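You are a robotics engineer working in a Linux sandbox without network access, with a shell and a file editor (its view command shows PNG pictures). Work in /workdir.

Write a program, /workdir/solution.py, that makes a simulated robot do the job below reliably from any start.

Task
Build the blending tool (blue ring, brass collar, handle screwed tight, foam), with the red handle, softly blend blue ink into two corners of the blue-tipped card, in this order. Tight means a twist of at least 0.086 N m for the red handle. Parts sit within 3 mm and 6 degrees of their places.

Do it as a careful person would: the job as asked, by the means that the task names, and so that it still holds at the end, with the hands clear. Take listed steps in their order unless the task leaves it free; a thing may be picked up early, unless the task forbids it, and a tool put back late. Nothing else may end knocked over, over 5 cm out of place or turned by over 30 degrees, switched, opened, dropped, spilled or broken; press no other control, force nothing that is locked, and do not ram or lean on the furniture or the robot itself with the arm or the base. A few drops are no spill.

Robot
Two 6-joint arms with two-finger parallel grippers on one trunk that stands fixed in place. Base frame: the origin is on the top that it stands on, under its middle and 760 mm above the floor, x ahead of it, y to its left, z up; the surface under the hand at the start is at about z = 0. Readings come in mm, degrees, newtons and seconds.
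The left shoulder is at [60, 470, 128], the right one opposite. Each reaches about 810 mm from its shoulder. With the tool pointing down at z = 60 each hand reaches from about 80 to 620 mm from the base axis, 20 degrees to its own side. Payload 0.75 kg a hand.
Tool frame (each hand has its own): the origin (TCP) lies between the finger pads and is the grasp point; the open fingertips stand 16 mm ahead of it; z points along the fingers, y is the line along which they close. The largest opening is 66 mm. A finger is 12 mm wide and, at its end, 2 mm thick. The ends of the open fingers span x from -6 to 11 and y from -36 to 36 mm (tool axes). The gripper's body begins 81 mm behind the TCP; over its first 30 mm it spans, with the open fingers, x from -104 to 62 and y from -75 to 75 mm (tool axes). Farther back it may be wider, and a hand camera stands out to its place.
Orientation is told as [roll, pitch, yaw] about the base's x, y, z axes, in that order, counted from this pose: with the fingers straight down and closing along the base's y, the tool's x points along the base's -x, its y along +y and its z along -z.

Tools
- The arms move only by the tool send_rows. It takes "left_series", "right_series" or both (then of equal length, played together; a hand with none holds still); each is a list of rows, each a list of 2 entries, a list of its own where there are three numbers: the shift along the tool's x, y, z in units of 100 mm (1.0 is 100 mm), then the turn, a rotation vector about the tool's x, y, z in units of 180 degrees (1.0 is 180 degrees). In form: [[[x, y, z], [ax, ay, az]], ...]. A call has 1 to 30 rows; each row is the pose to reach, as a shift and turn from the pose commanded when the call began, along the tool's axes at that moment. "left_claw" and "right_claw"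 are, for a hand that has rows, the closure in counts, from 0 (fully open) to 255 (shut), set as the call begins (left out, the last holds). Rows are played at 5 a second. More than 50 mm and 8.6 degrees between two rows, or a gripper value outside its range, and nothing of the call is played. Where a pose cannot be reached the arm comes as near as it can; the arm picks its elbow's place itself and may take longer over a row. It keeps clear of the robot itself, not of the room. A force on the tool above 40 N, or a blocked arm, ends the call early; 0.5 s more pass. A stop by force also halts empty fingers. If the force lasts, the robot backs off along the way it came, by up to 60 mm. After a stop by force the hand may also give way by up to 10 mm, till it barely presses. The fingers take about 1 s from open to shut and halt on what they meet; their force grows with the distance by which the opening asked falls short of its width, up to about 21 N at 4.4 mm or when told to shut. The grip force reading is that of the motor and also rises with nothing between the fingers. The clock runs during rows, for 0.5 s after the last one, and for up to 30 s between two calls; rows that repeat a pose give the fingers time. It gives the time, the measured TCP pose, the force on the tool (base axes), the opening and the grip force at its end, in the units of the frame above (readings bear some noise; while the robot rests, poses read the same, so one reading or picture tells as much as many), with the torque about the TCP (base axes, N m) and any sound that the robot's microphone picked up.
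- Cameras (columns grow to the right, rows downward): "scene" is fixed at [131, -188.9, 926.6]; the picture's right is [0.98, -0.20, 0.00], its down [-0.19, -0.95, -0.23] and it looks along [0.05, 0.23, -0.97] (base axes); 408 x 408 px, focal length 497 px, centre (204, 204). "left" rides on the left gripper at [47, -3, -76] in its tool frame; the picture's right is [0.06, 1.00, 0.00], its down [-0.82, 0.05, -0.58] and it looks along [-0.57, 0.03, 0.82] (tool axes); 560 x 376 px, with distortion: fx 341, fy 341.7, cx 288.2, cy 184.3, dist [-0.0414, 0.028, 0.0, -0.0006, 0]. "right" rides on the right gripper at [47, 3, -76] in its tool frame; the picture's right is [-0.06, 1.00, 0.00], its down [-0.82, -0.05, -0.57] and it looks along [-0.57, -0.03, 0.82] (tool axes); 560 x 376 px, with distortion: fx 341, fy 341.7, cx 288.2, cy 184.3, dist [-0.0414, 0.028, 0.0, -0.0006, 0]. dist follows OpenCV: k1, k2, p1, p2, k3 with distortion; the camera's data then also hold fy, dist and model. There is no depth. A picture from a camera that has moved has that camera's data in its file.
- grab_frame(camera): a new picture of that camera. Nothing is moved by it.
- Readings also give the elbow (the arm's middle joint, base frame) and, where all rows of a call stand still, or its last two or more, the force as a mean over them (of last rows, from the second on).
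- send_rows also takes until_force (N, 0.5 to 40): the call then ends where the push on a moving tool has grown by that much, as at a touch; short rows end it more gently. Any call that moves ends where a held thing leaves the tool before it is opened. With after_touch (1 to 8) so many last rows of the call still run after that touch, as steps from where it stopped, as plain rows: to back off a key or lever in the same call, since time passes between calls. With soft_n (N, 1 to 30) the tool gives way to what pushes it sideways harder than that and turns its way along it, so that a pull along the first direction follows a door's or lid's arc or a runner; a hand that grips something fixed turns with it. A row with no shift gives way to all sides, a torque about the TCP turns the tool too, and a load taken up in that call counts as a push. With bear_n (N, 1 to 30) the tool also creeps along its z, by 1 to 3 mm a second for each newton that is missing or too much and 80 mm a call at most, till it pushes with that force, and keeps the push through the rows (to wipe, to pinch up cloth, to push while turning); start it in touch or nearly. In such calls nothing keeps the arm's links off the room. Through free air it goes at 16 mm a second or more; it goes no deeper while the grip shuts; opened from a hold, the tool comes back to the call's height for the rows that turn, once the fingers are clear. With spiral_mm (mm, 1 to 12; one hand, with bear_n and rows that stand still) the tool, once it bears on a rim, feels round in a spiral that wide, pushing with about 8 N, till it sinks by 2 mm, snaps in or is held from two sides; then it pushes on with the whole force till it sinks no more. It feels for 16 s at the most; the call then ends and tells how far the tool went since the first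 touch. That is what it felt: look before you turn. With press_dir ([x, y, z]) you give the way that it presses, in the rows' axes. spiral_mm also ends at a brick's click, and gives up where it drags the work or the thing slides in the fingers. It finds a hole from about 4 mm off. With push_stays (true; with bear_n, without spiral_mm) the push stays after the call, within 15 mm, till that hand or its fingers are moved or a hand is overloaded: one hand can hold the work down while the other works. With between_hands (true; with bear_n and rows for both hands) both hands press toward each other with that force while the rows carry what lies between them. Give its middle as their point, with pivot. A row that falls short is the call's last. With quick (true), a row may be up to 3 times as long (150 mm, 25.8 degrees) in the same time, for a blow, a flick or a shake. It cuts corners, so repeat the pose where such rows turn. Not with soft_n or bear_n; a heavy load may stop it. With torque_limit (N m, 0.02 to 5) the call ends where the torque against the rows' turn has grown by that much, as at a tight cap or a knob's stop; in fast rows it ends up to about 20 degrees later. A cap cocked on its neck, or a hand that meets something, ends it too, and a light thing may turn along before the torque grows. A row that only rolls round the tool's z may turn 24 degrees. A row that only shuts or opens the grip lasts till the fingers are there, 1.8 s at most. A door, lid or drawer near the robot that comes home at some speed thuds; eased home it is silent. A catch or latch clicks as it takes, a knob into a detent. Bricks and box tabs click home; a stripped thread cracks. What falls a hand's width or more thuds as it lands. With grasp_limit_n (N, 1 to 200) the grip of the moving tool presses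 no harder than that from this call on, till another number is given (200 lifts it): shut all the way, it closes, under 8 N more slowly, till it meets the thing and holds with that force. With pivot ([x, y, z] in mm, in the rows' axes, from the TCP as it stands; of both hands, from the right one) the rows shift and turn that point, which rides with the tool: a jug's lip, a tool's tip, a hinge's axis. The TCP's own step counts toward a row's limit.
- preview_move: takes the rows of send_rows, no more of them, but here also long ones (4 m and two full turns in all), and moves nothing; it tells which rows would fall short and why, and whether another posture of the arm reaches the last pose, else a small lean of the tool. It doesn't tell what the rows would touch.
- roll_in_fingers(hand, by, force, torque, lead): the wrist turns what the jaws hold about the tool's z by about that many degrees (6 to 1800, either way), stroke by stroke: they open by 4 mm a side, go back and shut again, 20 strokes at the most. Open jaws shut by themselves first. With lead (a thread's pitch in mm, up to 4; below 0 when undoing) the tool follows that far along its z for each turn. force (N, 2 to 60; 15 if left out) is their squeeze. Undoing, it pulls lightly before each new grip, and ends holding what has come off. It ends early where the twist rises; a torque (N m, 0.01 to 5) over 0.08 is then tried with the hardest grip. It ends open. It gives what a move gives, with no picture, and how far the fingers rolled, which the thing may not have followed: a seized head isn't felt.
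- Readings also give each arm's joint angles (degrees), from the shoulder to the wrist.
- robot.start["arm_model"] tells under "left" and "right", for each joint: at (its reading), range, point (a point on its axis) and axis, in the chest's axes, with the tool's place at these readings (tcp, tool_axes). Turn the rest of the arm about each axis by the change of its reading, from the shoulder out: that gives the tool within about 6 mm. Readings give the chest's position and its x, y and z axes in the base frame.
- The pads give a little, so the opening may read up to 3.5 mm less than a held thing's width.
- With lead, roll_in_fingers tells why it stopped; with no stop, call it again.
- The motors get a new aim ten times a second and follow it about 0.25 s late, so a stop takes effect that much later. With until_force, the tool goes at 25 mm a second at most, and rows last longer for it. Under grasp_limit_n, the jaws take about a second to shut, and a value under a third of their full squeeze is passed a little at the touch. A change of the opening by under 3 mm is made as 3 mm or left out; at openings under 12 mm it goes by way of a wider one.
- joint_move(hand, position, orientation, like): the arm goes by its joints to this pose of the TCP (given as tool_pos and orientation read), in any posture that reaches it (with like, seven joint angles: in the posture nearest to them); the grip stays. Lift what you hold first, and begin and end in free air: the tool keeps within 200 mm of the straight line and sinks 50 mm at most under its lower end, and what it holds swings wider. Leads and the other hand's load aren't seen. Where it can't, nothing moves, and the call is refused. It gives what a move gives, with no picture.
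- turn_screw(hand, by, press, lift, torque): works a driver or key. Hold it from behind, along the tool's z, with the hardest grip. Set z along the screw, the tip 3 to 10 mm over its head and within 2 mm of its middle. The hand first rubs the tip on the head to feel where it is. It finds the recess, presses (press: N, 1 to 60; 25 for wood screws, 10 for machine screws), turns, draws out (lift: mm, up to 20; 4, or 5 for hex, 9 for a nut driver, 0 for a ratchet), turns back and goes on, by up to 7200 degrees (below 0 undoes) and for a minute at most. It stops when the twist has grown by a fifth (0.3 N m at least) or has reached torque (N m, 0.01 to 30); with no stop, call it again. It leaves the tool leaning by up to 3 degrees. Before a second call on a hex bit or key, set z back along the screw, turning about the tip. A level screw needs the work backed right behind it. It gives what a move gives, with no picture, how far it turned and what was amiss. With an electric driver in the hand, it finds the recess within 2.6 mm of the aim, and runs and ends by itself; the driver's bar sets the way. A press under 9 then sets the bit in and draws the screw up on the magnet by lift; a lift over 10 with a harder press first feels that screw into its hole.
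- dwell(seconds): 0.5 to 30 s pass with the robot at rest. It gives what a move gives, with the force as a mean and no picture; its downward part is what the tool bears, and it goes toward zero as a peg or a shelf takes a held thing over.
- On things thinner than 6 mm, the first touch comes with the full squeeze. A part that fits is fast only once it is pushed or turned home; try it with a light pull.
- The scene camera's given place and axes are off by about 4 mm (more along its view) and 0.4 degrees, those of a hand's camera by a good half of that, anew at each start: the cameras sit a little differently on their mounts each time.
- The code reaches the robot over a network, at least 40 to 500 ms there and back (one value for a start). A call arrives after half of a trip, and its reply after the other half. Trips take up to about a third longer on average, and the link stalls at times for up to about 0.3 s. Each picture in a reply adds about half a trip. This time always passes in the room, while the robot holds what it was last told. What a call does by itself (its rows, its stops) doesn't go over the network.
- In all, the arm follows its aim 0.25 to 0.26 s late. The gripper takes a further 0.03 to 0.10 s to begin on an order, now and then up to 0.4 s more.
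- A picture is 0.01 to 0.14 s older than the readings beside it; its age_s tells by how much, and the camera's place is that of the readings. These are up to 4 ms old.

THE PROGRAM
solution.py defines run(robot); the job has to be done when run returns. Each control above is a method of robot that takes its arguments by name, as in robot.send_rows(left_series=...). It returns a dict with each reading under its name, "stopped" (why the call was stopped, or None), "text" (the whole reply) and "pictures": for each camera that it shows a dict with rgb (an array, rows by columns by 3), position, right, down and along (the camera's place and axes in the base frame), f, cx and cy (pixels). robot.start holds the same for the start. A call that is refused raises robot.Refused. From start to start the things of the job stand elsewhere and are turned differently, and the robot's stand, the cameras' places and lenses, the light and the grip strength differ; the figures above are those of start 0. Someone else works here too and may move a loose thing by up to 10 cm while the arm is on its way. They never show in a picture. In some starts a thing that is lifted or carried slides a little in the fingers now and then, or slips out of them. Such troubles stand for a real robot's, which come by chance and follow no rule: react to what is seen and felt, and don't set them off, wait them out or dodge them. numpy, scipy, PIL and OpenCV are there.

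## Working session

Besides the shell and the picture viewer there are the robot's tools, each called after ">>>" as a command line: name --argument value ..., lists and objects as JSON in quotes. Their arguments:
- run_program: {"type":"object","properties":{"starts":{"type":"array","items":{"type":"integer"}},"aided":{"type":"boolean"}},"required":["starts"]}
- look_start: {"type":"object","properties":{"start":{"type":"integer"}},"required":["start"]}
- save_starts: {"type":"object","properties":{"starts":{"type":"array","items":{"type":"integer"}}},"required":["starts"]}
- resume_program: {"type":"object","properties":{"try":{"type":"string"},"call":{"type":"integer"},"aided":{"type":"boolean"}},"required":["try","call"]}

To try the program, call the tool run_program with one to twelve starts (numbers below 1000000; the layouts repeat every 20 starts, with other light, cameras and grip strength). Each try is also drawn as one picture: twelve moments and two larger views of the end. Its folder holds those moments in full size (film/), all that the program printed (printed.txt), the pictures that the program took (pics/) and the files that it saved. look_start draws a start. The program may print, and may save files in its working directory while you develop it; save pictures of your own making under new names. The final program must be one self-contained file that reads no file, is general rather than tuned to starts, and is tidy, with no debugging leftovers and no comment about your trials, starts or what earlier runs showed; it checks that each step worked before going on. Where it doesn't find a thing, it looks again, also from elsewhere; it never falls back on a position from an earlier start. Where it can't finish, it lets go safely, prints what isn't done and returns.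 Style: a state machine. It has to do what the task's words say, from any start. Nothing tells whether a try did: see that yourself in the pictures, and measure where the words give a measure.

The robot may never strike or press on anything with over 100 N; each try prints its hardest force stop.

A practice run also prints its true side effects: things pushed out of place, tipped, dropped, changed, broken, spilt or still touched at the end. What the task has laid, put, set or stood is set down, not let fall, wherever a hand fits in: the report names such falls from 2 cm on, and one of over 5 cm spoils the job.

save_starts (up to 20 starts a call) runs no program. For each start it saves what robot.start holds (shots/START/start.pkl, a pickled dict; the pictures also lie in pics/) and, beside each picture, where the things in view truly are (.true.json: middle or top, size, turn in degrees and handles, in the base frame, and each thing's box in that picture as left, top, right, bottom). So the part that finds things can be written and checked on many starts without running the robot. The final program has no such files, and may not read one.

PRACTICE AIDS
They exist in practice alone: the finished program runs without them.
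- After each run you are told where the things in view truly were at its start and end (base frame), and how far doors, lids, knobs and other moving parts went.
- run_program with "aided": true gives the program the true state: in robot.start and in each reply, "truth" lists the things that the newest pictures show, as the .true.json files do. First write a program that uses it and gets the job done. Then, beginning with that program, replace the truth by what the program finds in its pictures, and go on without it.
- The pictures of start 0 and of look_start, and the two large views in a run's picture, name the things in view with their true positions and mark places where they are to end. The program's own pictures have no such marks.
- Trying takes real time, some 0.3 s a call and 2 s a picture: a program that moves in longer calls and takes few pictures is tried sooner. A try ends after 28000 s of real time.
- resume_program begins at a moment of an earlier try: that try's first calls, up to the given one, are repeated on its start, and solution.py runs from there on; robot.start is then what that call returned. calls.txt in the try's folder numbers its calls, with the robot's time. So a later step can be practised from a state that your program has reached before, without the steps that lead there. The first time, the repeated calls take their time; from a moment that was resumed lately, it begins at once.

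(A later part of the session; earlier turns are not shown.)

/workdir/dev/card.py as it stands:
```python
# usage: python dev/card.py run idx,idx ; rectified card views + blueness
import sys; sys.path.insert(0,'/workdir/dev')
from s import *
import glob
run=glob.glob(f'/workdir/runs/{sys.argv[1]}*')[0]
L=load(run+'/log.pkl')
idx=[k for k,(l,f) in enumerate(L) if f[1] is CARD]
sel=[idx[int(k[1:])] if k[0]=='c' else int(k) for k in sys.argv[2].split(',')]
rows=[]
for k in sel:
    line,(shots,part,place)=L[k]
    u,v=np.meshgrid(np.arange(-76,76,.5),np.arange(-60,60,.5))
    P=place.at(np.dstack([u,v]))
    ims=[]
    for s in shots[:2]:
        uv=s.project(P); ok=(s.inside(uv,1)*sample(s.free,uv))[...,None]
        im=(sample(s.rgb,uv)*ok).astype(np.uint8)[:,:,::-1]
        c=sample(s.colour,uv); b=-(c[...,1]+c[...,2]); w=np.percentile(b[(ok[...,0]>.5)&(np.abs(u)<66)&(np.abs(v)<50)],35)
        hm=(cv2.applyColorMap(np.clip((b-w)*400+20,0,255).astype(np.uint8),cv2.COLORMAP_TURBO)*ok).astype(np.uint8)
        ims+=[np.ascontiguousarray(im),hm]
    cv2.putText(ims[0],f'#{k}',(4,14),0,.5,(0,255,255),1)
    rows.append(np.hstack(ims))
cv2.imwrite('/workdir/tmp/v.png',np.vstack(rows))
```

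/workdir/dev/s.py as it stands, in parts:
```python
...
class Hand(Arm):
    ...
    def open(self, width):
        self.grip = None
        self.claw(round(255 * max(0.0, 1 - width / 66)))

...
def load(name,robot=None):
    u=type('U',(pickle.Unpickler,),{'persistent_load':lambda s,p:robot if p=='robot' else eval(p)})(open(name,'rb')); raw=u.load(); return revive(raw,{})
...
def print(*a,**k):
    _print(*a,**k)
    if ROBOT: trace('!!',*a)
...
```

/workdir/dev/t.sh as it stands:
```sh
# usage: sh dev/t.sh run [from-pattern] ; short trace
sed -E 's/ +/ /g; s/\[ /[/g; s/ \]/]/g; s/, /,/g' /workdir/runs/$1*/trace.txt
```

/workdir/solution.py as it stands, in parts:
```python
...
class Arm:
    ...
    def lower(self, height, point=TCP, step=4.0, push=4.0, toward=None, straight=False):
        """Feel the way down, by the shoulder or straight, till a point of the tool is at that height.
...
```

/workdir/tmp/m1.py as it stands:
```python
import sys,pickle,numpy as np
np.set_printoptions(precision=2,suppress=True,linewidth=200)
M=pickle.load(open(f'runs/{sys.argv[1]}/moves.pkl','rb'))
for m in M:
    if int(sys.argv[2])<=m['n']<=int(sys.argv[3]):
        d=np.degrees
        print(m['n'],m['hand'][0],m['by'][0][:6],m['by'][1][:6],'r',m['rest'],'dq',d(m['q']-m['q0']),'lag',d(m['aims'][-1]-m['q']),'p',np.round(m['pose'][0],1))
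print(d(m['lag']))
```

```bash
cd /workdir
python tmp/m1.py 048_start44 472 491 | cut -c1-175; sh dev/t.sh 048 | grep '^stroke' | head -40 | awk '{printf "%s ", $0; if (NR%8==0) print ""}' | sed 's/stroke //g'; grep -n -i -B3 -A14 "pad" runs/021_start0/solution.py | tail -50 | cut -c1-200
```

```text
472 l lower touch r 1 dq [ 0.01  0.09  0.05 -0.01 -0.05 -0.09] lag [-0.31  0.14 -0.53  0.95  0.19 -0.47] p [216.3  16.8  59.5]
473 l lower touch r 1 dq [ 0.01  0.05  0.3  -0.01 -0.25  0.02] lag [-0.31  0.33 -0.83  0.96  0.44 -0.49] p [216.   17.5  57.6]
474 l lower touch r 1 dq [ 0.01  0.26 -0.36 -0.    0.4  -0.  ] lag [-0.33  0.31 -0.47  0.96  0.05 -0.49] p [216.   17.3  57.2]
475 l follow hover r 2 dq [-0.13 -0.85  1.47 -0.1  -0.91 -1.86] lag [-0.61 -0.3  -0.27  1.04  0.17 -0.46] p [216.2  21.1  57.1]
476 l stroke brush r 0 dq [-1.94 -0.29  0.32  0.32 -0.12 -0.14] lag [-0.5  -2.01 -0.6   0.72  0.29 -0.32] p [230.   27.1  58. ]
477 l follow hover r 2 dq [ 0.19  1.13 -3.2  -0.32  1.6   1.21] lag [-0.24  0.31 -1.04  0.75  0.24 -0.44] p [233.   17.8  64.3]
478 l stroke brush r 0 dq [ 1.91  0.93 -0.19 -0.35  0.05  0.1 ] lag [-0.33 -1.81 -0.85  1.1   0.18 -0.54] p [218.9  13.   57.3]
479 l follow hover r 2 dq [-1.84 -0.07  0.2   0.29 -0.12 -2.42] lag [-0.63 -0.64  0.19  1.04 -0.24 -0.8 ] p [232.4  18.5  57. ]
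480 l stroke brush r 0 dq [-1.82 -0.48  0.35  0.23 -0.26 -0.37] lag [-0.64 -2.21 -0.16  0.81  0.02 -0.43] p [245.8  24.1  59.4]
481 l follow hover r 2 dq [ 1.5  -2.71  5.1  -0.38 -2.12  2.21] lag [-0.22 -0.3  -0.21  1.01  0.   -0.37] p [229.4  35.1  57. ]
482 l stroke brush r 0 dq [ 1.76 -0.28  0.26  0.01 -0.18 -0.04] lag [-0.09 -2.01 -0.48  1.01  0.18 -0.34] p [215.8  30.5  58. ]
483 l follow hover r 2 dq [ 0.66  2.17 -4.58  0.4   1.85  0.35] lag [-0.25 -0.04 -0.79  0.97  0.34 -0.33] p [214.4  13.9  62.4]
484 l stroke brush r 0 dq [-1.83  0.62 -0.15  0.08  0.13  0.14] lag [-0.58 -2.   -0.65  0.88  0.21 -0.47] p [228.5  19.4  57.9]
485 l follow hover r 2 dq [-1.75 -1.84  3.27 -0.25 -1.34 -2.32] lag [-0.66 -0.46 -0.2   0.83  0.07 -0.41] p [239.   34.6  57.3]
486 l stroke brush r 0 dq [ 2.05 -0.15  0.06 -0.22  0.17  0.01] lag [-0.41 -2.19 -0.26  1.05 -0.1  -0.41] p [223.8  29.5  58.2]
487 l follow hover r 2 dq [ 0.09  2.19 -5.12  0.35  2.19  0.78] lag [-0.25  0.17 -0.86  0.91  0.11 -0.26] p [227.7  13.3  65. ]
488 l stroke brush r 0 dq [-1.91  0.98 -0.14  0.16 -0.02  0.15] lag [-0.55 -1.83 -0.72  0.76  0.13 -0.41] p [242.2  19.3  57.4]
489 l follow hover r 2 dq [ 0.2  -5.11  8.8  -0.47 -3.92  0.12] lag [-0.44 -0.58 -0.15  1.01  0.14 -0.83] p [232.1  44.1  56.9]
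490 l stroke brush r 0 dq [ 1.92 -0.41  0.01  0.12  0.09 -0.32] lag [-0.29 -2.1  -0.15  0.89  0.05 -0.5 ] p [217.4  38.3  60. ]
491 l follow move r 2 dq [ 0.15 -1.44 -2.83  0.04  4.78  0.02] lag [-0.45 -1.91 -0.96  0.84  0.33 -0.51] p [215.9  38.2  85.7]
[[-0.85 -0.98 -0.92  0.8  -0.21 -0.87]
 [-0.81  0.76 -0.21  1.03  0.01 -0.68]]
[-1.15 -1.12 -0.06] [1.8 0.05 7.07] [-0.74 -1.44 -0.14] [1.93 1.18 -0.2] [0.71 -1.67 5.2] [-1.35 -0.41 0.08] [0.39 -0.47 7.83] [-0.04 -0.49 -0.36] 
[-0.37 -0.84 5.39] [0.72 -1.33 5.56] [0.85 -0.26 1.68] [0.5 -1.27 7.12] [-0.37 1.31 2.82] [0.42 -0.74 3.27] [1.28 -1.97 5.08] [-0.38 -1.41 3.54] 
[1.58 -1.49 4.1] [-0.3 0.77 2.22] [0.86 -1. 5.81] [1.48 -0.86 4.88] [-0.14 0.52 2.9] [-0.04 -0.29 3.58] [-0.3 -2.12 3.74] [0.25 1.09 3.23] 
[0.88 -1.26 3.74] [1.27 0.01 2.34] [-0.04 -0.81 4.55] [0.17 -1.15 4.73] [1.01 -1.34 4.75] [-0.31 0.43 2.08] [0.04 -0.08 5.38] [-0.22 -1.35 5.36] 
[0.8 -0.78 3.6] [0.6 1.13 2.39] [1.74 -1.08 4.05] [1.33 -0.66 3.8] [1.42 -0.06 6.15] [1.08 -0.21 4.91] [-0.55 0.14 2.19] [0.24 -0.61 5.44] 
881-    tp,tR=L.pose(); loc=tR.T@(f.at(-5.6)-tp); print(loc)
882-    L.move(p+[0,0,50],Q); shoot(L); print(tr(robot,'fresh foam disc','wooden head'))
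883-    checkpoint(robot,'lheld',(L,R,cal,loc))
884:    pad=np.array([267+4,321+8,16.])
885:    L.move(pad-Q@loc+[0,0,40],Q); shoot(L); print(np.array(touch(L,pad-Q@loc,Q,loc)),tq(L)); shoot(L); print(tr(robot,'fresh foam disc','blue ink pad'))
886-    for k in range(3):
887:        press(L,8); print(np.array(L.miss(pad-Q@loc,Q,loc)),tq(L),extra(L))
888:        L.move(pad-Q@loc+[0,0,8],Q); touch(L,pad-Q@loc,Q,loc)
889:    L.move(pad-Q@loc+[0,0,50],Q)
890-    # show the foam to the scene/right camera
891-    L.move([300,60,170],tool_pose(90,-60)); robot.grab_frame(camera='scene')
892-    R.move([300,-90,150],tool_pose(90,50)); shoot(R); R.move([280,-330,220],tool_pose(0))
893-    checkpoint(robot,'inked',(L,R,cal,loc))
894-    c=np.array([359+4,230+8,1.])+[-3,-3,0]; p=c-Q@loc
895-    L.move(p+[0,0,50],Q); print(np.array(touch(L,p,Q,loc)),tq(L)); press(L,4)
896-    base=L.aim.copy(); d=np.radians([1,0,0,0,0,0])*1.5
897-    L.send([base+d*s for s in (.5,1,.5,0,-.5,-1,-.5,0)*3]); print(np.array(L.miss(p,Q,loc)),tq(L))
898-    L.move(p+[0,0,30],Q); L.move([330,170,120],Q); shoot(L); print(robot.T['white card with a blue corner'])
899-    L.move([380,300,120],Q); shoot(L)
```

```bash
cd /workdir && python dev/card.py 048_start44 18,33,60,69
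```

```text
(no output)
```

View /workdir/tmp/v.png

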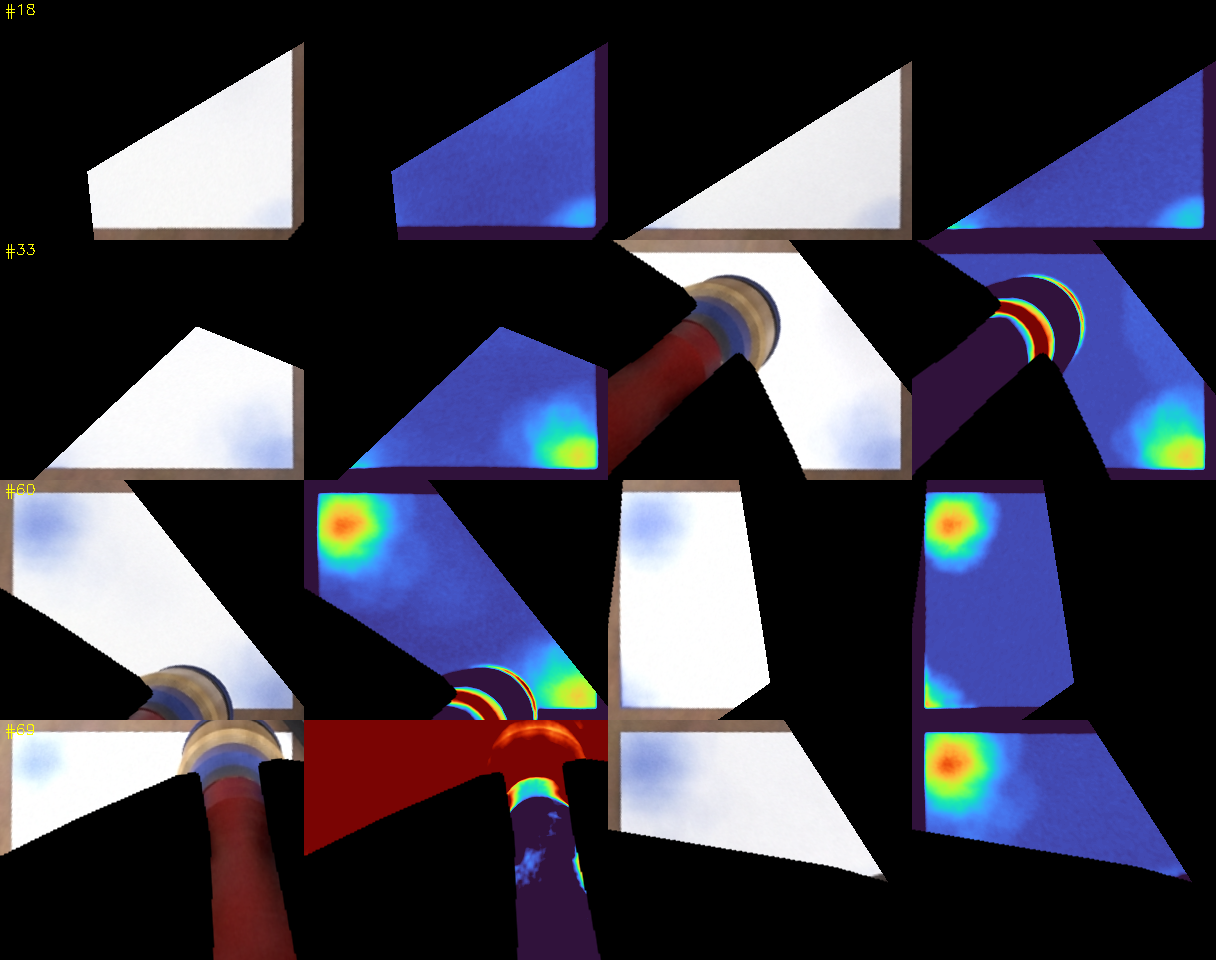

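```bash
cd /workdir && cat > tmp/t17.py <<'E'
import pickle,numpy as np
d=np.degrees
sets=[]
for run in ('046_start44','046_start45','048_start44','047_start45'):
    M=pickle.load(open(f'runs/{run}/moves.pkl','rb'))
    for h in ('left','right'):
        S=[]
        for m in M:
            if m['hand']!=h or m['by'][0]!='follow' or 'brush' in m['by'][:2] or len(m['aims'])<2: continue
            A=m['aims']; st=A[-1]-A[-2]
            way=np.where(np.abs(st)>3e-4,np.sign(st),0)
            way=np.where(way==0,np.sign(m['q']-m['q0'])*(np.abs(m['q']-m['q0'])>0.005),way)
            S.append((way,d(A[-1]-m['q']),m['J'][2]/400,m['J'][2]*np.pi/180,m['by'][1],d(m['lag'])))
        if S: sets.append(S)
def ev(name,f):
    E=[];Z=[]
    for S in sets:
        for k,(e,s) in enumerate(zip(f(S),S)):
            if k>8 and s[0][1] and s[0][2]: E.append(e); Z.append(e[1:5]@s[3][1:5])
    E=np.array(E);Z=np.abs(Z); print(f'{name:28s}',np.sqrt((E**2).mean(0)).round(2),'z med/p90/p99',np.percentile(Z,[50,90,99]).round(1),len(Z))
def table(g,o,c):
    def f(S):
        L=S[0][5].copy()
        for way,seen,*_ in S:
            e=np.zeros(6)
            for j in np.nonzero(way)[0]:
                k=int(way[j]>0); e[j]=seen[j]-L[k,j]; ch=np.clip(e[j],-c,c); L[k,j]+=g*ch; L[1-k,j]+=o*ch
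            yield e
    return f
def kal(q,r=0.2,pl=1.0,pw=0.4):
    def f(S):
        X=np.zeros((6,4)); X[:,0]=S[0][5].mean(0); X[:,1]=np.diff(S[0][5],axis=0)/2; P=[np.diag([1,.3,pl,pw])**2 for _ in range(6)]
        for way,seen,lev,*_ in S:
            e=np.zeros(6)
            for j in np.nonzero(way)[0]:
                l=abs(lev[j])-0.8*(j in(1,2))
                h=np.array([1,way[j],lev[j]+0.8*(j in (1,2)),way[j]*l]); P[j][0,0]+=q*q; P[j][1,1]+=(q/4)**2
                e[j]=seen[j]-h@X[j]; K=P[j]@h/(h@P[j]@h+r*r); X[j]+=K*e[j]; P[j]-=np.outer(K,h@P[j])
            yield e
    return f
ev('now',table(.45,.25,.57)); ev('.6 .45',table(.6,.45,1.2)); ev('.3 .2',table(.3,.2,1))
for q in (0.02,0.05,0.1): ev(f'kal {q}',kal(q)); ev(f'kal {q} nolever',kal(q,.2,1e-3,1e-3)); ev(f'kal {q} nowidth',kal(q,.2,1,1e-3))
E
python tmp/t17.py
```

```text
now                          [0.2  0.3  0.31 0.25 0.26 0.3 ] z med/p90/p99 [1.1 3.3 5.6] 717
.6 .45                       [0.2  0.31 0.32 0.26 0.28 0.31] z med/p90/p99 [1.2 3.5 5.8] 717
.3 .2                        [0.2  0.3  0.3  0.24 0.26 0.29] z med/p90/p99 [1.2 3.2 5.3] 717
kal 0.02                     [0.2  0.23 0.3  0.24 0.25 0.29] z med/p90/p99 [0.9 2.3 3.9] 717
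kal 0.02 nolever             [0.2  0.3  0.29 0.24 0.25 0.29] z med/p90/p99 [1.1 3.1 5.3] 717
kal 0.02 nowidth             [0.2  0.25 0.3  0.24 0.25 0.29] z med/p90/p99 [1.  2.6 4.3] 717
kal 0.05                     [0.2  0.23 0.3  0.25 0.26 0.29] z med/p90/p99 [0.9 2.2 4. ] 717
kal 0.05 nolever             [0.2  0.3  0.3  0.24 0.26 0.29] z med/p90/p99 [1.1 3.1 5.1] 717
kal 0.05 nowidth             [0.2  0.25 0.3  0.25 0.26 0.29] z med/p90/p99 [1.  2.5 4.4] 717
kal 0.1                      [0.2  0.23 0.31 0.26 0.27 0.3 ] z med/p90/p99 [1.  2.4 4.2] 717
kal 0.1 nolever              [0.2  0.3  0.31 0.25 0.27 0.3 ] z med/p90/p99 [1.2 3.2 5.3] 717
kal 0.1 nowidth              [0.2  0.26 0.31 0.26 0.27 0.3 ] z med/p90/p99 [1.  2.7 4.4] 717
```

```bash
cd /workdir && wc -l src/*.py dev/*.py dev/*.sh && cat src/10_geom.py src/20_arm.py
```

```text
   133 src/10_geom.py
   279 src/20_arm.py
    25 src/25_body.py
   221 src/30_calib.py
   246 src/40_fit.py
   118 src/45_parts.py
   164 src/50_room.py
   315 src/60_hand.py
    51 src/70_grasp.py
    36 src/75_patch.py
   602 src/80_job.py
    30 dev/base.py
    25 dev/c1.py
    23 dev/cam.py
    23 dev/card.py
    86 dev/ck.py
     9 dev/data.py
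    16 dev/e1.py
    12 dev/e10.py
    13 dev/e11.py
    23 dev/e12.py
    29 dev/e13.py
    17 dev/e14.py
    22 dev/e15.py
    32 dev/e16.py
    40 dev/e17.py
    26 dev/e18.py
    38 dev/e19.py
    44 dev/e2.py
    32 dev/e20.py
    41 dev/e21.py
    39 dev/e22.py
    45 dev/e23.py
    46 dev/e24.py
    49 dev/e25.py
    41 dev/e26.py
    45 dev/e3.py
    32 dev/e4.py
    25 dev/e5.py
    20 dev/e6.py
    15 dev/e7.py
    14 dev/e8.py
    17 dev/e9.py
    82 dev/ebase.py
    18 dev/fake.py
   163 dev/k.py
    30 dev/kin.py
    16 dev/mont.py
    19 dev/rec.py
    80 dev/reg.py
  2304 dev/s.py
    16 dev/v.py
    28 dev/viz.py
    55 dev/x1.py
     5 dev/mk.sh
     2 dev/t.sh
  5977 total
import collections
import copy
import enum
import functools
import math

import cv2
import numpy as np
from scipy.spatial.transform import Rotation

UP, TCP = np.array([0.0, 0.0, 1.0]), np.zeros(3)
TOOL_DOWN = np.diag([-1.0, 1.0, -1.0])


class Trouble(Exception):
    """A step did not work; the state machine decides what comes next."""


# ---------------------------------------------------------------- geometry

def unit(v):
    v = np.asarray(v, float)
    return v / np.linalg.norm(v)


def norm(v):
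    return float(np.linalg.norm(v))


def turn(w):
    """Rotation matrix of a rotation vector (radians)."""
    return cv2.Rodrigues(np.asarray(w, float))[0]


def turn_of(R):
    """Rotation vector (radians) of a rotation matrix."""
    return Rotation.from_matrix(R).as_rotvec()


def nearest_rotation(M):
    u, _, v = np.linalg.svd(np.asarray(M, float))
    return u @ v


def heading(deg):
    return np.array([math.cos(math.radians(deg)), math.sin(math.radians(deg)), 0.0])


def bearing(v):
    return math.degrees(math.atan2(v[1], v[0]))


def angle_between(a, b):
    return math.degrees(math.acos(np.clip(unit(a) @ unit(b), -1, 1)))


def turn_onto(a, b, share=1.0):
    """The shortest turn that brings the direction a onto b, or a share of it."""
    return turn(unit(np.cross(a, b) + 1e-12) * math.radians(angle_between(a, b)) * share)


def at_height(p, z):
    return np.array([p[0], p[1], z], float)


def gap_of(sideways, upward):
    """The signed distance from a box, given the distances beyond two of its faces."""
    return np.hypot(np.maximum(sideways, 0), np.maximum(upward, 0)) + np.minimum(np.maximum(sideways, upward), 0)


def tool_pose(yaw, lean=0.0):
    """Fingers down, camera looking toward `yaw`; a positive lean lowers the camera's side."""
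    return turn(UP * math.radians(yaw)) @ turn([0, -math.radians(lean), 0]) @ TOOL_DOWN


def read_rotation(angles):
    return Rotation.from_euler("xyz", angles, degrees=True).as_matrix() @ TOOL_DOWN


def picture_axes(picture):
    return nearest_rotation(np.array([picture["right"], picture["down"], picture["along"]]).T)


def blur(image, sigma):
    return cv2.GaussianBlur(image, (0, 0), sigma)


class Camera:
    """A picture together with the place and the axes (right, down, along) it was taken from."""

    def __init__(self, picture, p, R):
        self.picture, self.rgb, self.p, self.R = picture, picture["rgb"], p, R
        f = picture["f"]
        self.K = np.array([[f, 0, picture["cx"]], [0, picture.get("fy", f), picture["cy"]], [0, 0, 1.0]])
        self.dist = np.array(picture.get("dist", np.zeros(5)), float)

    def project(self, points):
        X = (np.asarray(points, float) - self.p) @ self.R
        depth = np.maximum(X[..., 2], 1e-3)
        x, y = np.clip(X[..., 0] / depth, -2, 2), np.clip(X[..., 1] / depth, -2, 2)
        r = x * x + y * y
        k1, k2, p1, p2, k3 = self.dist
        gain = 1 + r * (k1 + r * (k2 + r * k3))
        u = x * gain + 2 * p1 * x * y + p2 * (r + 2 * x * x)
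        v = y * gain + p1 * (r + 2 * y * y) + 2 * p2 * x * y
        return np.stack([self.K[0, 0] * u + self.K[0, 2], self.K[1, 1] * v + self.K[1, 2]], -1)

    def ray(self, uv):
        uv = np.asarray(uv, float)
        flat = cv2.undistortPoints(uv.reshape(-1, 1, 2), self.K, self.dist).reshape(-1, 2)
        return (np.c_[flat, np.ones(len(flat))] @ self.R.T).reshape(uv.shape[:-1] + (3,))

    def hit(self, uv, z):
        """Where the rays through these pixels meet the level z."""
        d = self.ray(uv)
        return self.p + d * ((z - self.p[2]) / np.minimum(d[..., 2], -1e-3))[..., None]

    def inside(self, uv, margin=0):
        h, w = self.rgb.shape[:2]
        u, v = uv[..., 0], uv[..., 1]
        return (u >= margin) & (u <= w - 1 - margin) & (v >= margin) & (v <= h - 1 - margin)

    def scale(self, point):
        """Pixels to the millimetre at that point."""
        return self.K[0, 0] / max((point - self.p) @ self.R[:, 2], 1.0)


def sample(image, uv):
    uv = np.asarray(uv, np.float32)
    grid = uv.reshape(-1, uv.shape[-2], 2)
    out = cv2.remap(image, grid[..., 0], grid[..., 1], cv2.INTER_LINEAR, borderMode=cv2.BORDER_REPLICATE)
    return out.reshape(uv.shape[:-1] + image.shape[2:])


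# ---------------------------------------------------------------- the arms

class Chain:
    """The nominal kinematics of one arm."""
    JOINTS = [0, 1, 3, 4, 5, 6]

    def __init__(self, start, hand):
        model, chest = start["arm_model"][hand], np.array(start["chest position"])
        self.home = np.radians(model["at"])[self.JOINTS]
        self.limits = np.radians(model["range"])[self.JOINTS]
        self.points = np.array(model["point"])[self.JOINTS] + chest
        self.axes = np.array([unit(model["axis"][j]) for j in self.JOINTS])
        self.tcp = np.array(model["tcp"]) + chest
        self.tool = nearest_rotation(np.array(model["tool_axes"]).T)

    def links(self, q):
        R, t, points, axes = np.eye(3), np.zeros(3), [], []
        for point, axis, angle in zip(self.points, self.axes, q - self.home):
            points.append(R @ point + t)
            axes.append(R @ axis)
            step = turn(axis * angle)
            t, R = t + R @ (point - step @ point), R @ step
        return R @ self.tcp + t, R @ self.tool, np.array(points), np.array(axes)

    def forward(self, q):
        return self.links(q)[:2]

    def jacobian(self, q):
        p, _, points, axes = self.links(q)
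        return np.vstack([np.cross(axes, p - points).T, axes.T])

    def inverse(self, p, R, q):
        """Joint angles for a pose, searched from q; None if it is not reached."""
        q = np.array(q, float)
        for _ in range(40):
            now, axes_now, points, axes = self.links(q)
            error = np.r_[p - now, 200 * turn_of(R @ axes_now.T)]
            if np.abs(error).max() < 0.005:
                return q
            J = np.vstack([np.cross(axes, now - points).T, 200 * axes.T])
            step = np.linalg.solve(J.T @ J + np.eye(6), J.T @ error)
            q += step * min(1.0, 0.3 / np.abs(step).max())
        return None


class Arm:
    """One arm, moved in true coordinates.

    `error` holds what the calibration found: the shift and turn of the arm's foot, the zero
    of each joint, and the shift and turn of the camera on its mount. Friction lets a joint
    trail its aim, so the aim is set ahead by the lag that the joint showed in that direction.
    """
    PLAY = np.radians([0.15, 0.8, 0.35, 0.18, 0.2, 0.2])
    ERROR_SPREAD = np.r_[10, 10, 3, np.radians([0.5, 0.5, 0.5, 1, 1, 1.5, 3, 3, 4]),
                         2, 2, 2, np.radians([0.3, 0.3, 0.3])]

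    def __init__(self, robot, hand):
        self.robot, self.hand = robot, hand
        self.side = 1 if hand == "left" else -1
        self.chain = Chain(robot.start, hand)
        self.shoulder = self.chain.points[1]
        self.error = np.zeros(18)
        self.q = self.chain.home.copy()
        self.read(robot.start)
        self.aim = self.q.copy()
        self.lag = np.array([-self.PLAY, self.PLAY])
        picture = robot.start["pictures"][hand]
        p, R = self.chain.forward(self.q)
        self.mount = R.T @ (picture["position"] - p), R.T @ picture_axes(picture)

    def read(self, reply):
        self.reply = reply
        rough = np.radians(reply[self.hand + "_joint angles"])[Chain.JOINTS]
        q = self.chain.inverse(np.array(reply[self.hand + "_tool_pos"]),
                               read_rotation(reply[self.hand + "_orientation"]), rough)
        self.q = rough if q is None or np.abs(q - rough).max() > 0.01 else q
        self.width = reply[self.hand + "_width"]

    def snap(self):
        """A picture of the hand's camera; its place also tells where the joints have come to rest."""
        picture = self.robot.grab_frame(camera=self.hand)["pictures"][self.hand]
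        R = picture_axes(picture) @ self.mount[1].T
        q = self.chain.inverse(picture["position"] - R @ self.mount[0], R, self.q)
        self.q = self.q if q is None else q
        return picture

    def pose(self, q=None, error=None):
        """The true place and axes of the tool."""
        error = self.error if error is None else error
        p, R = self.chain.forward((self.q if q is None else q) + error[6:12])
        foot, lean = self.chain.points[0], turn(error[3:6])
        return lean @ (p - foot) + foot + error[:3], lean @ R

    def camera_pose(self, q, error=None):
        error = self.error if error is None else error
        p, R = self.pose(q, error)
        return p + R @ (self.mount[0] + error[12:15]), R @ turn(error[15:]) @ self.mount[1]

    def solve(self, p, R, near):
        """Joint readings at which the tool truly has that pose."""
        foot, lean = self.chain.points[0], turn(self.error[3:6])
        q = self.chain.inverse(lean.T @ (p - foot - self.error[:3]) + foot, lean.T @ R, near + self.error[6:12])
        if q is None:
            raise Trouble(f"the {self.hand} hand cannot reach {np.round(p)}")
        return q - self.error[6:12]

    def leeway(self, q):
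        """Degrees from the nearest joint limit; a stretched elbow counts as one."""
        limits = self.chain.limits
        return math.degrees(min((q - limits[:, 0]).min(), (limits[:, 1] - q).min(), q[2] - math.radians(14)))

    def posture(self, p, R):
        """The joint readings for a pose with the elbow up and the wrist unflipped, or None."""
        away = at_height(p - 200 * R[:, 2] - self.shoulder, 0)
        swing = math.radians(bearing(away)) * self.chain.axes[0][2]
        q = np.array([swing, 0.0, math.radians(90), 0.0, math.radians(90), 0.0])
        _, upright, _, axes = self.chain.links(q)
        tipped = turn(np.cross(upright[:, 2], R[:, 2])) @ upright
        q[5] = turn_of(R @ tipped.T) @ axes[5]
        try:
            q = self.solve(p, R, q)
        except Trouble:
            return None
        q[5] = (q[5] + math.pi) % (2 * math.pi) - math.pi
        return q if self.leeway(q) > 3 and q[4] > math.radians(8) else None

    def line(self, p, R, step=30.0, degrees=7.0, start=None):
        """Joint waypoints along a straight line to a pose; the wrist rolls the way its range allows."""
        q = self.q if start is None else start
        p0, R0 = self.pose(q)
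        goal = self.posture(p, R)
        if goal is None:
            raise Trouble(f"the {self.hand} hand cannot reach {np.round(p)}")
        roll = goal[5] - q[5]
        unrolled = self.pose(goal - np.eye(6)[5] * roll)[1]
        w = turn_of(unrolled @ R0.T)
        spin = turn_of(unrolled.T @ self.pose(goal - np.eye(6)[5] * roll + np.eye(6)[5] * 0.1)[1]) * 10 * roll
        total = max(norm(w + R0 @ spin), norm(w + R @ spin))
        n = max(1, math.ceil(max(norm(p - p0) / step, math.degrees(total) / degrees)))
        path = []
        for k in range(1, n + 1):
            q = self.solve(p0 + (p - p0) * k / n, turn(w * k / n) @ R0 @ turn(spin * k / n), q)
            if self.leeway(q) < 1.5:
                raise Trouble(f"the {self.hand} hand has no way to {np.round(p)}")
            path.append(q)
        return path

    def play(self, rows, aim, **options):
        self.read(self.robot.send_rows(**{self.hand + "_series": rows}, **options))
        self.aim = aim.copy()
        if self.reply["stopped"]:
            self.aim = self.q + self.lag.mean(0)
            raise Trouble(f"the {self.hand} hand was stopped: {self.reply['stopped']}")

    def send(self, aims, rest=2, **options):
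        """Play joint aims as rows, splitting steps that are too long for one row."""
        fine, last = [], self.aim
        for aim in aims:
            (p0, R0), (p1, R1) = self.chain.forward(last), self.chain.forward(aim)
            swing = max(norm(turn_of(R0.T @ R1)), abs(aim[5] - last[5]) - np.abs(aim - last)[:5].sum())
            n = math.ceil(max(norm(p1 - p0) / 46, math.degrees(swing) / 8.2, 1))
            fine += [last + (aim - last) * k / n for k in range(1, n + 1)]
            last = aim
        fine += [last] * rest
        for first in range(0, len(fine), 20):
            p0, R0 = self.chain.forward(self.aim)
            poses = [self.chain.forward(aim) for aim in fine[first:first + 20]]
            rows = [[(R0.T @ (p - p0) / 100).tolist(), (turn_of(R0.T @ R) / math.pi).tolist()] for p, R in poses]
            self.play(rows, fine[first:first + 20][-1], **options)

    def roll(self, degrees, pace=22.0):
        """Turn the tool about its own z, by up to `pace` degrees a row."""
        while abs(degrees) > 0.01:
            part = float(np.clip(degrees, -176, 176))
            n = math.ceil(abs(part) / pace)
            rows = [[[0, 0, 0], [0, 0, part * k / n / 180]] for k in range(1, n + 1)]
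            self.play(rows, self.aim + np.eye(6)[5] * math.radians(part))
            degrees -= part

    def follow(self, path, free=True, rest=2):
        """Run along joint waypoints, leading each joint by its lag."""
        aims, last, lead, way = [], self.q, self.aim - self.q, np.zeros(6)
        for q in path:
            step = q - last
            way = np.where(np.abs(step) > 3e-4, np.sign(step), way)
            lead = np.where(way > 0, self.lag[1], np.where(way < 0, self.lag[0], lead))
            aims.append(q + lead)
            last = q
        before = self.q
        self.send(aims, rest)
        if free:
            self.learn_lag(way, self.q - before)

    def learn_lag(self, way, moved):
        seen = self.aim - self.q
        for j in np.nonzero((way != 0) & (np.abs(moved) > 0.002))[0]:
            k = int(way[j] > 0)
            change = np.clip(seen[j] - self.lag[k, j], -0.01, 0.01)
            self.lag[k, j] += 0.45 * change
            self.lag[1 - k, j] += 0.25 * change

    def move(self, p, R, step=30.0, degrees=7.0):
        self.follow(self.line(np.asarray(p, float), R, step, degrees))

    def shift(self, by):
        """Move the aim by a short step, leaving each joint's lead as it is."""
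        p, R = self.pose()
        self.send([self.aim + self.solve(p + by, R, self.q) - self.q], 1)

    def locus(self, point, q=None):
        """Where a point of the tool is, and how it moves with each joint."""
        p, R = self.pose(q)
        J = self.chain.jacobian((self.q if q is None else q) + self.error[6:12])
        return p + R @ point, J[:3] + np.cross(J[3:].T, R @ point).T

    def steer(self, goal, point, along=None):
        """The wrist's step that leaves a point of the tool off its goal in one direction only, and the miss that it mends.

        That direction is the one in which the shoulder moves the point, unless `along` names another.
        """
        now, J = self.locus(point)
        step = np.linalg.solve(np.c_[J[:, 3:5], J[:, 1] if along is None else along], goal - now)[:2]
        return np.r_[0, 0, 0, np.clip(step, -0.03, 0.03), 0], norm(J[:, 3:5] @ step)

    def trim(self, goal, point, tolerance, tries, along=None):
        for _ in range(tries):
            step, miss = self.steer(goal, point, along)
            if miss > tolerance:
                self.send([self.aim + 0.85 * step], 1)

    def dip(self, point=TCP, q=None):
        """The shoulder's step that lowers a point of the tool by a millimetre."""
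        return -np.eye(6)[1] / self.locus(point, q)[1][2, 1]

    def hover(self, p, R, above):
        """Come to rest over a pose, at a place from where the shoulder alone can lower the tool into it."""
        goal = self.solve(p, R, self.q)
        dip = self.dip(q=goal)
        path = self.line(*self.pose(goal - (above + 6) * dip), step=7)
        self.follow(path + [goal - (above + 3) * dip, goal - above * dip])

    def lower(self, height, point=TCP, step=4.0, push=4.0, toward=None, straight=False):
        """Feel the way down, by the shoulder or straight, till a point of the tool is at that height.

        Meanwhile the wrist steers the point `toward` a goal, if there is one. Tells whether it came
        to rest on something first, that is, stayed `push` mm behind its aim.
        """
        behind = 0.0
        while behind < push:
            now = self.locus(point)[0][2]
            if now < height + 0.7:
                return False
            drop = min(step, 0.7 * (now - height) + 0.3 + 0.3 * behind)
            if straight:
                self.shift(-drop * UP)
            else:
                steering, miss = (0.0, 0.0) if toward is None else self.steer(toward, point)
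                self.send([self.aim + drop * self.dip(point) + 0.6 * steering * (miss > 0.35)], 1)
            behind = max(0.0, behind + drop - now + self.locus(point)[0][2])
        return True

    def home_in(self, p, R, point, above, tolerance, tries):
        """Come down to `above` mm over a pose, again and again till a point of the tool is well in line with its place."""
        goal = p + R @ point
        self.hover(p, R, above + 10)
        for attempt in range(tries):
            if attempt:
                self.follow([self.q - height * self.dip(point) for height in (13, 10, 7)])
            blocked = self.lower(goal[2] + above, point, step=3.5, push=6, toward=goal)
            miss = self.steer(goal, point)[1]
            trace("homing", attempt, miss, self.locus(point)[0][2] - goal[2])
            if blocked or miss < tolerance:
                break
        return miss

    def claw(self, counts, rest=4, **options):
        self.send([self.aim], rest, **{self.hand + "_claw": int(counts)}, **options)
```

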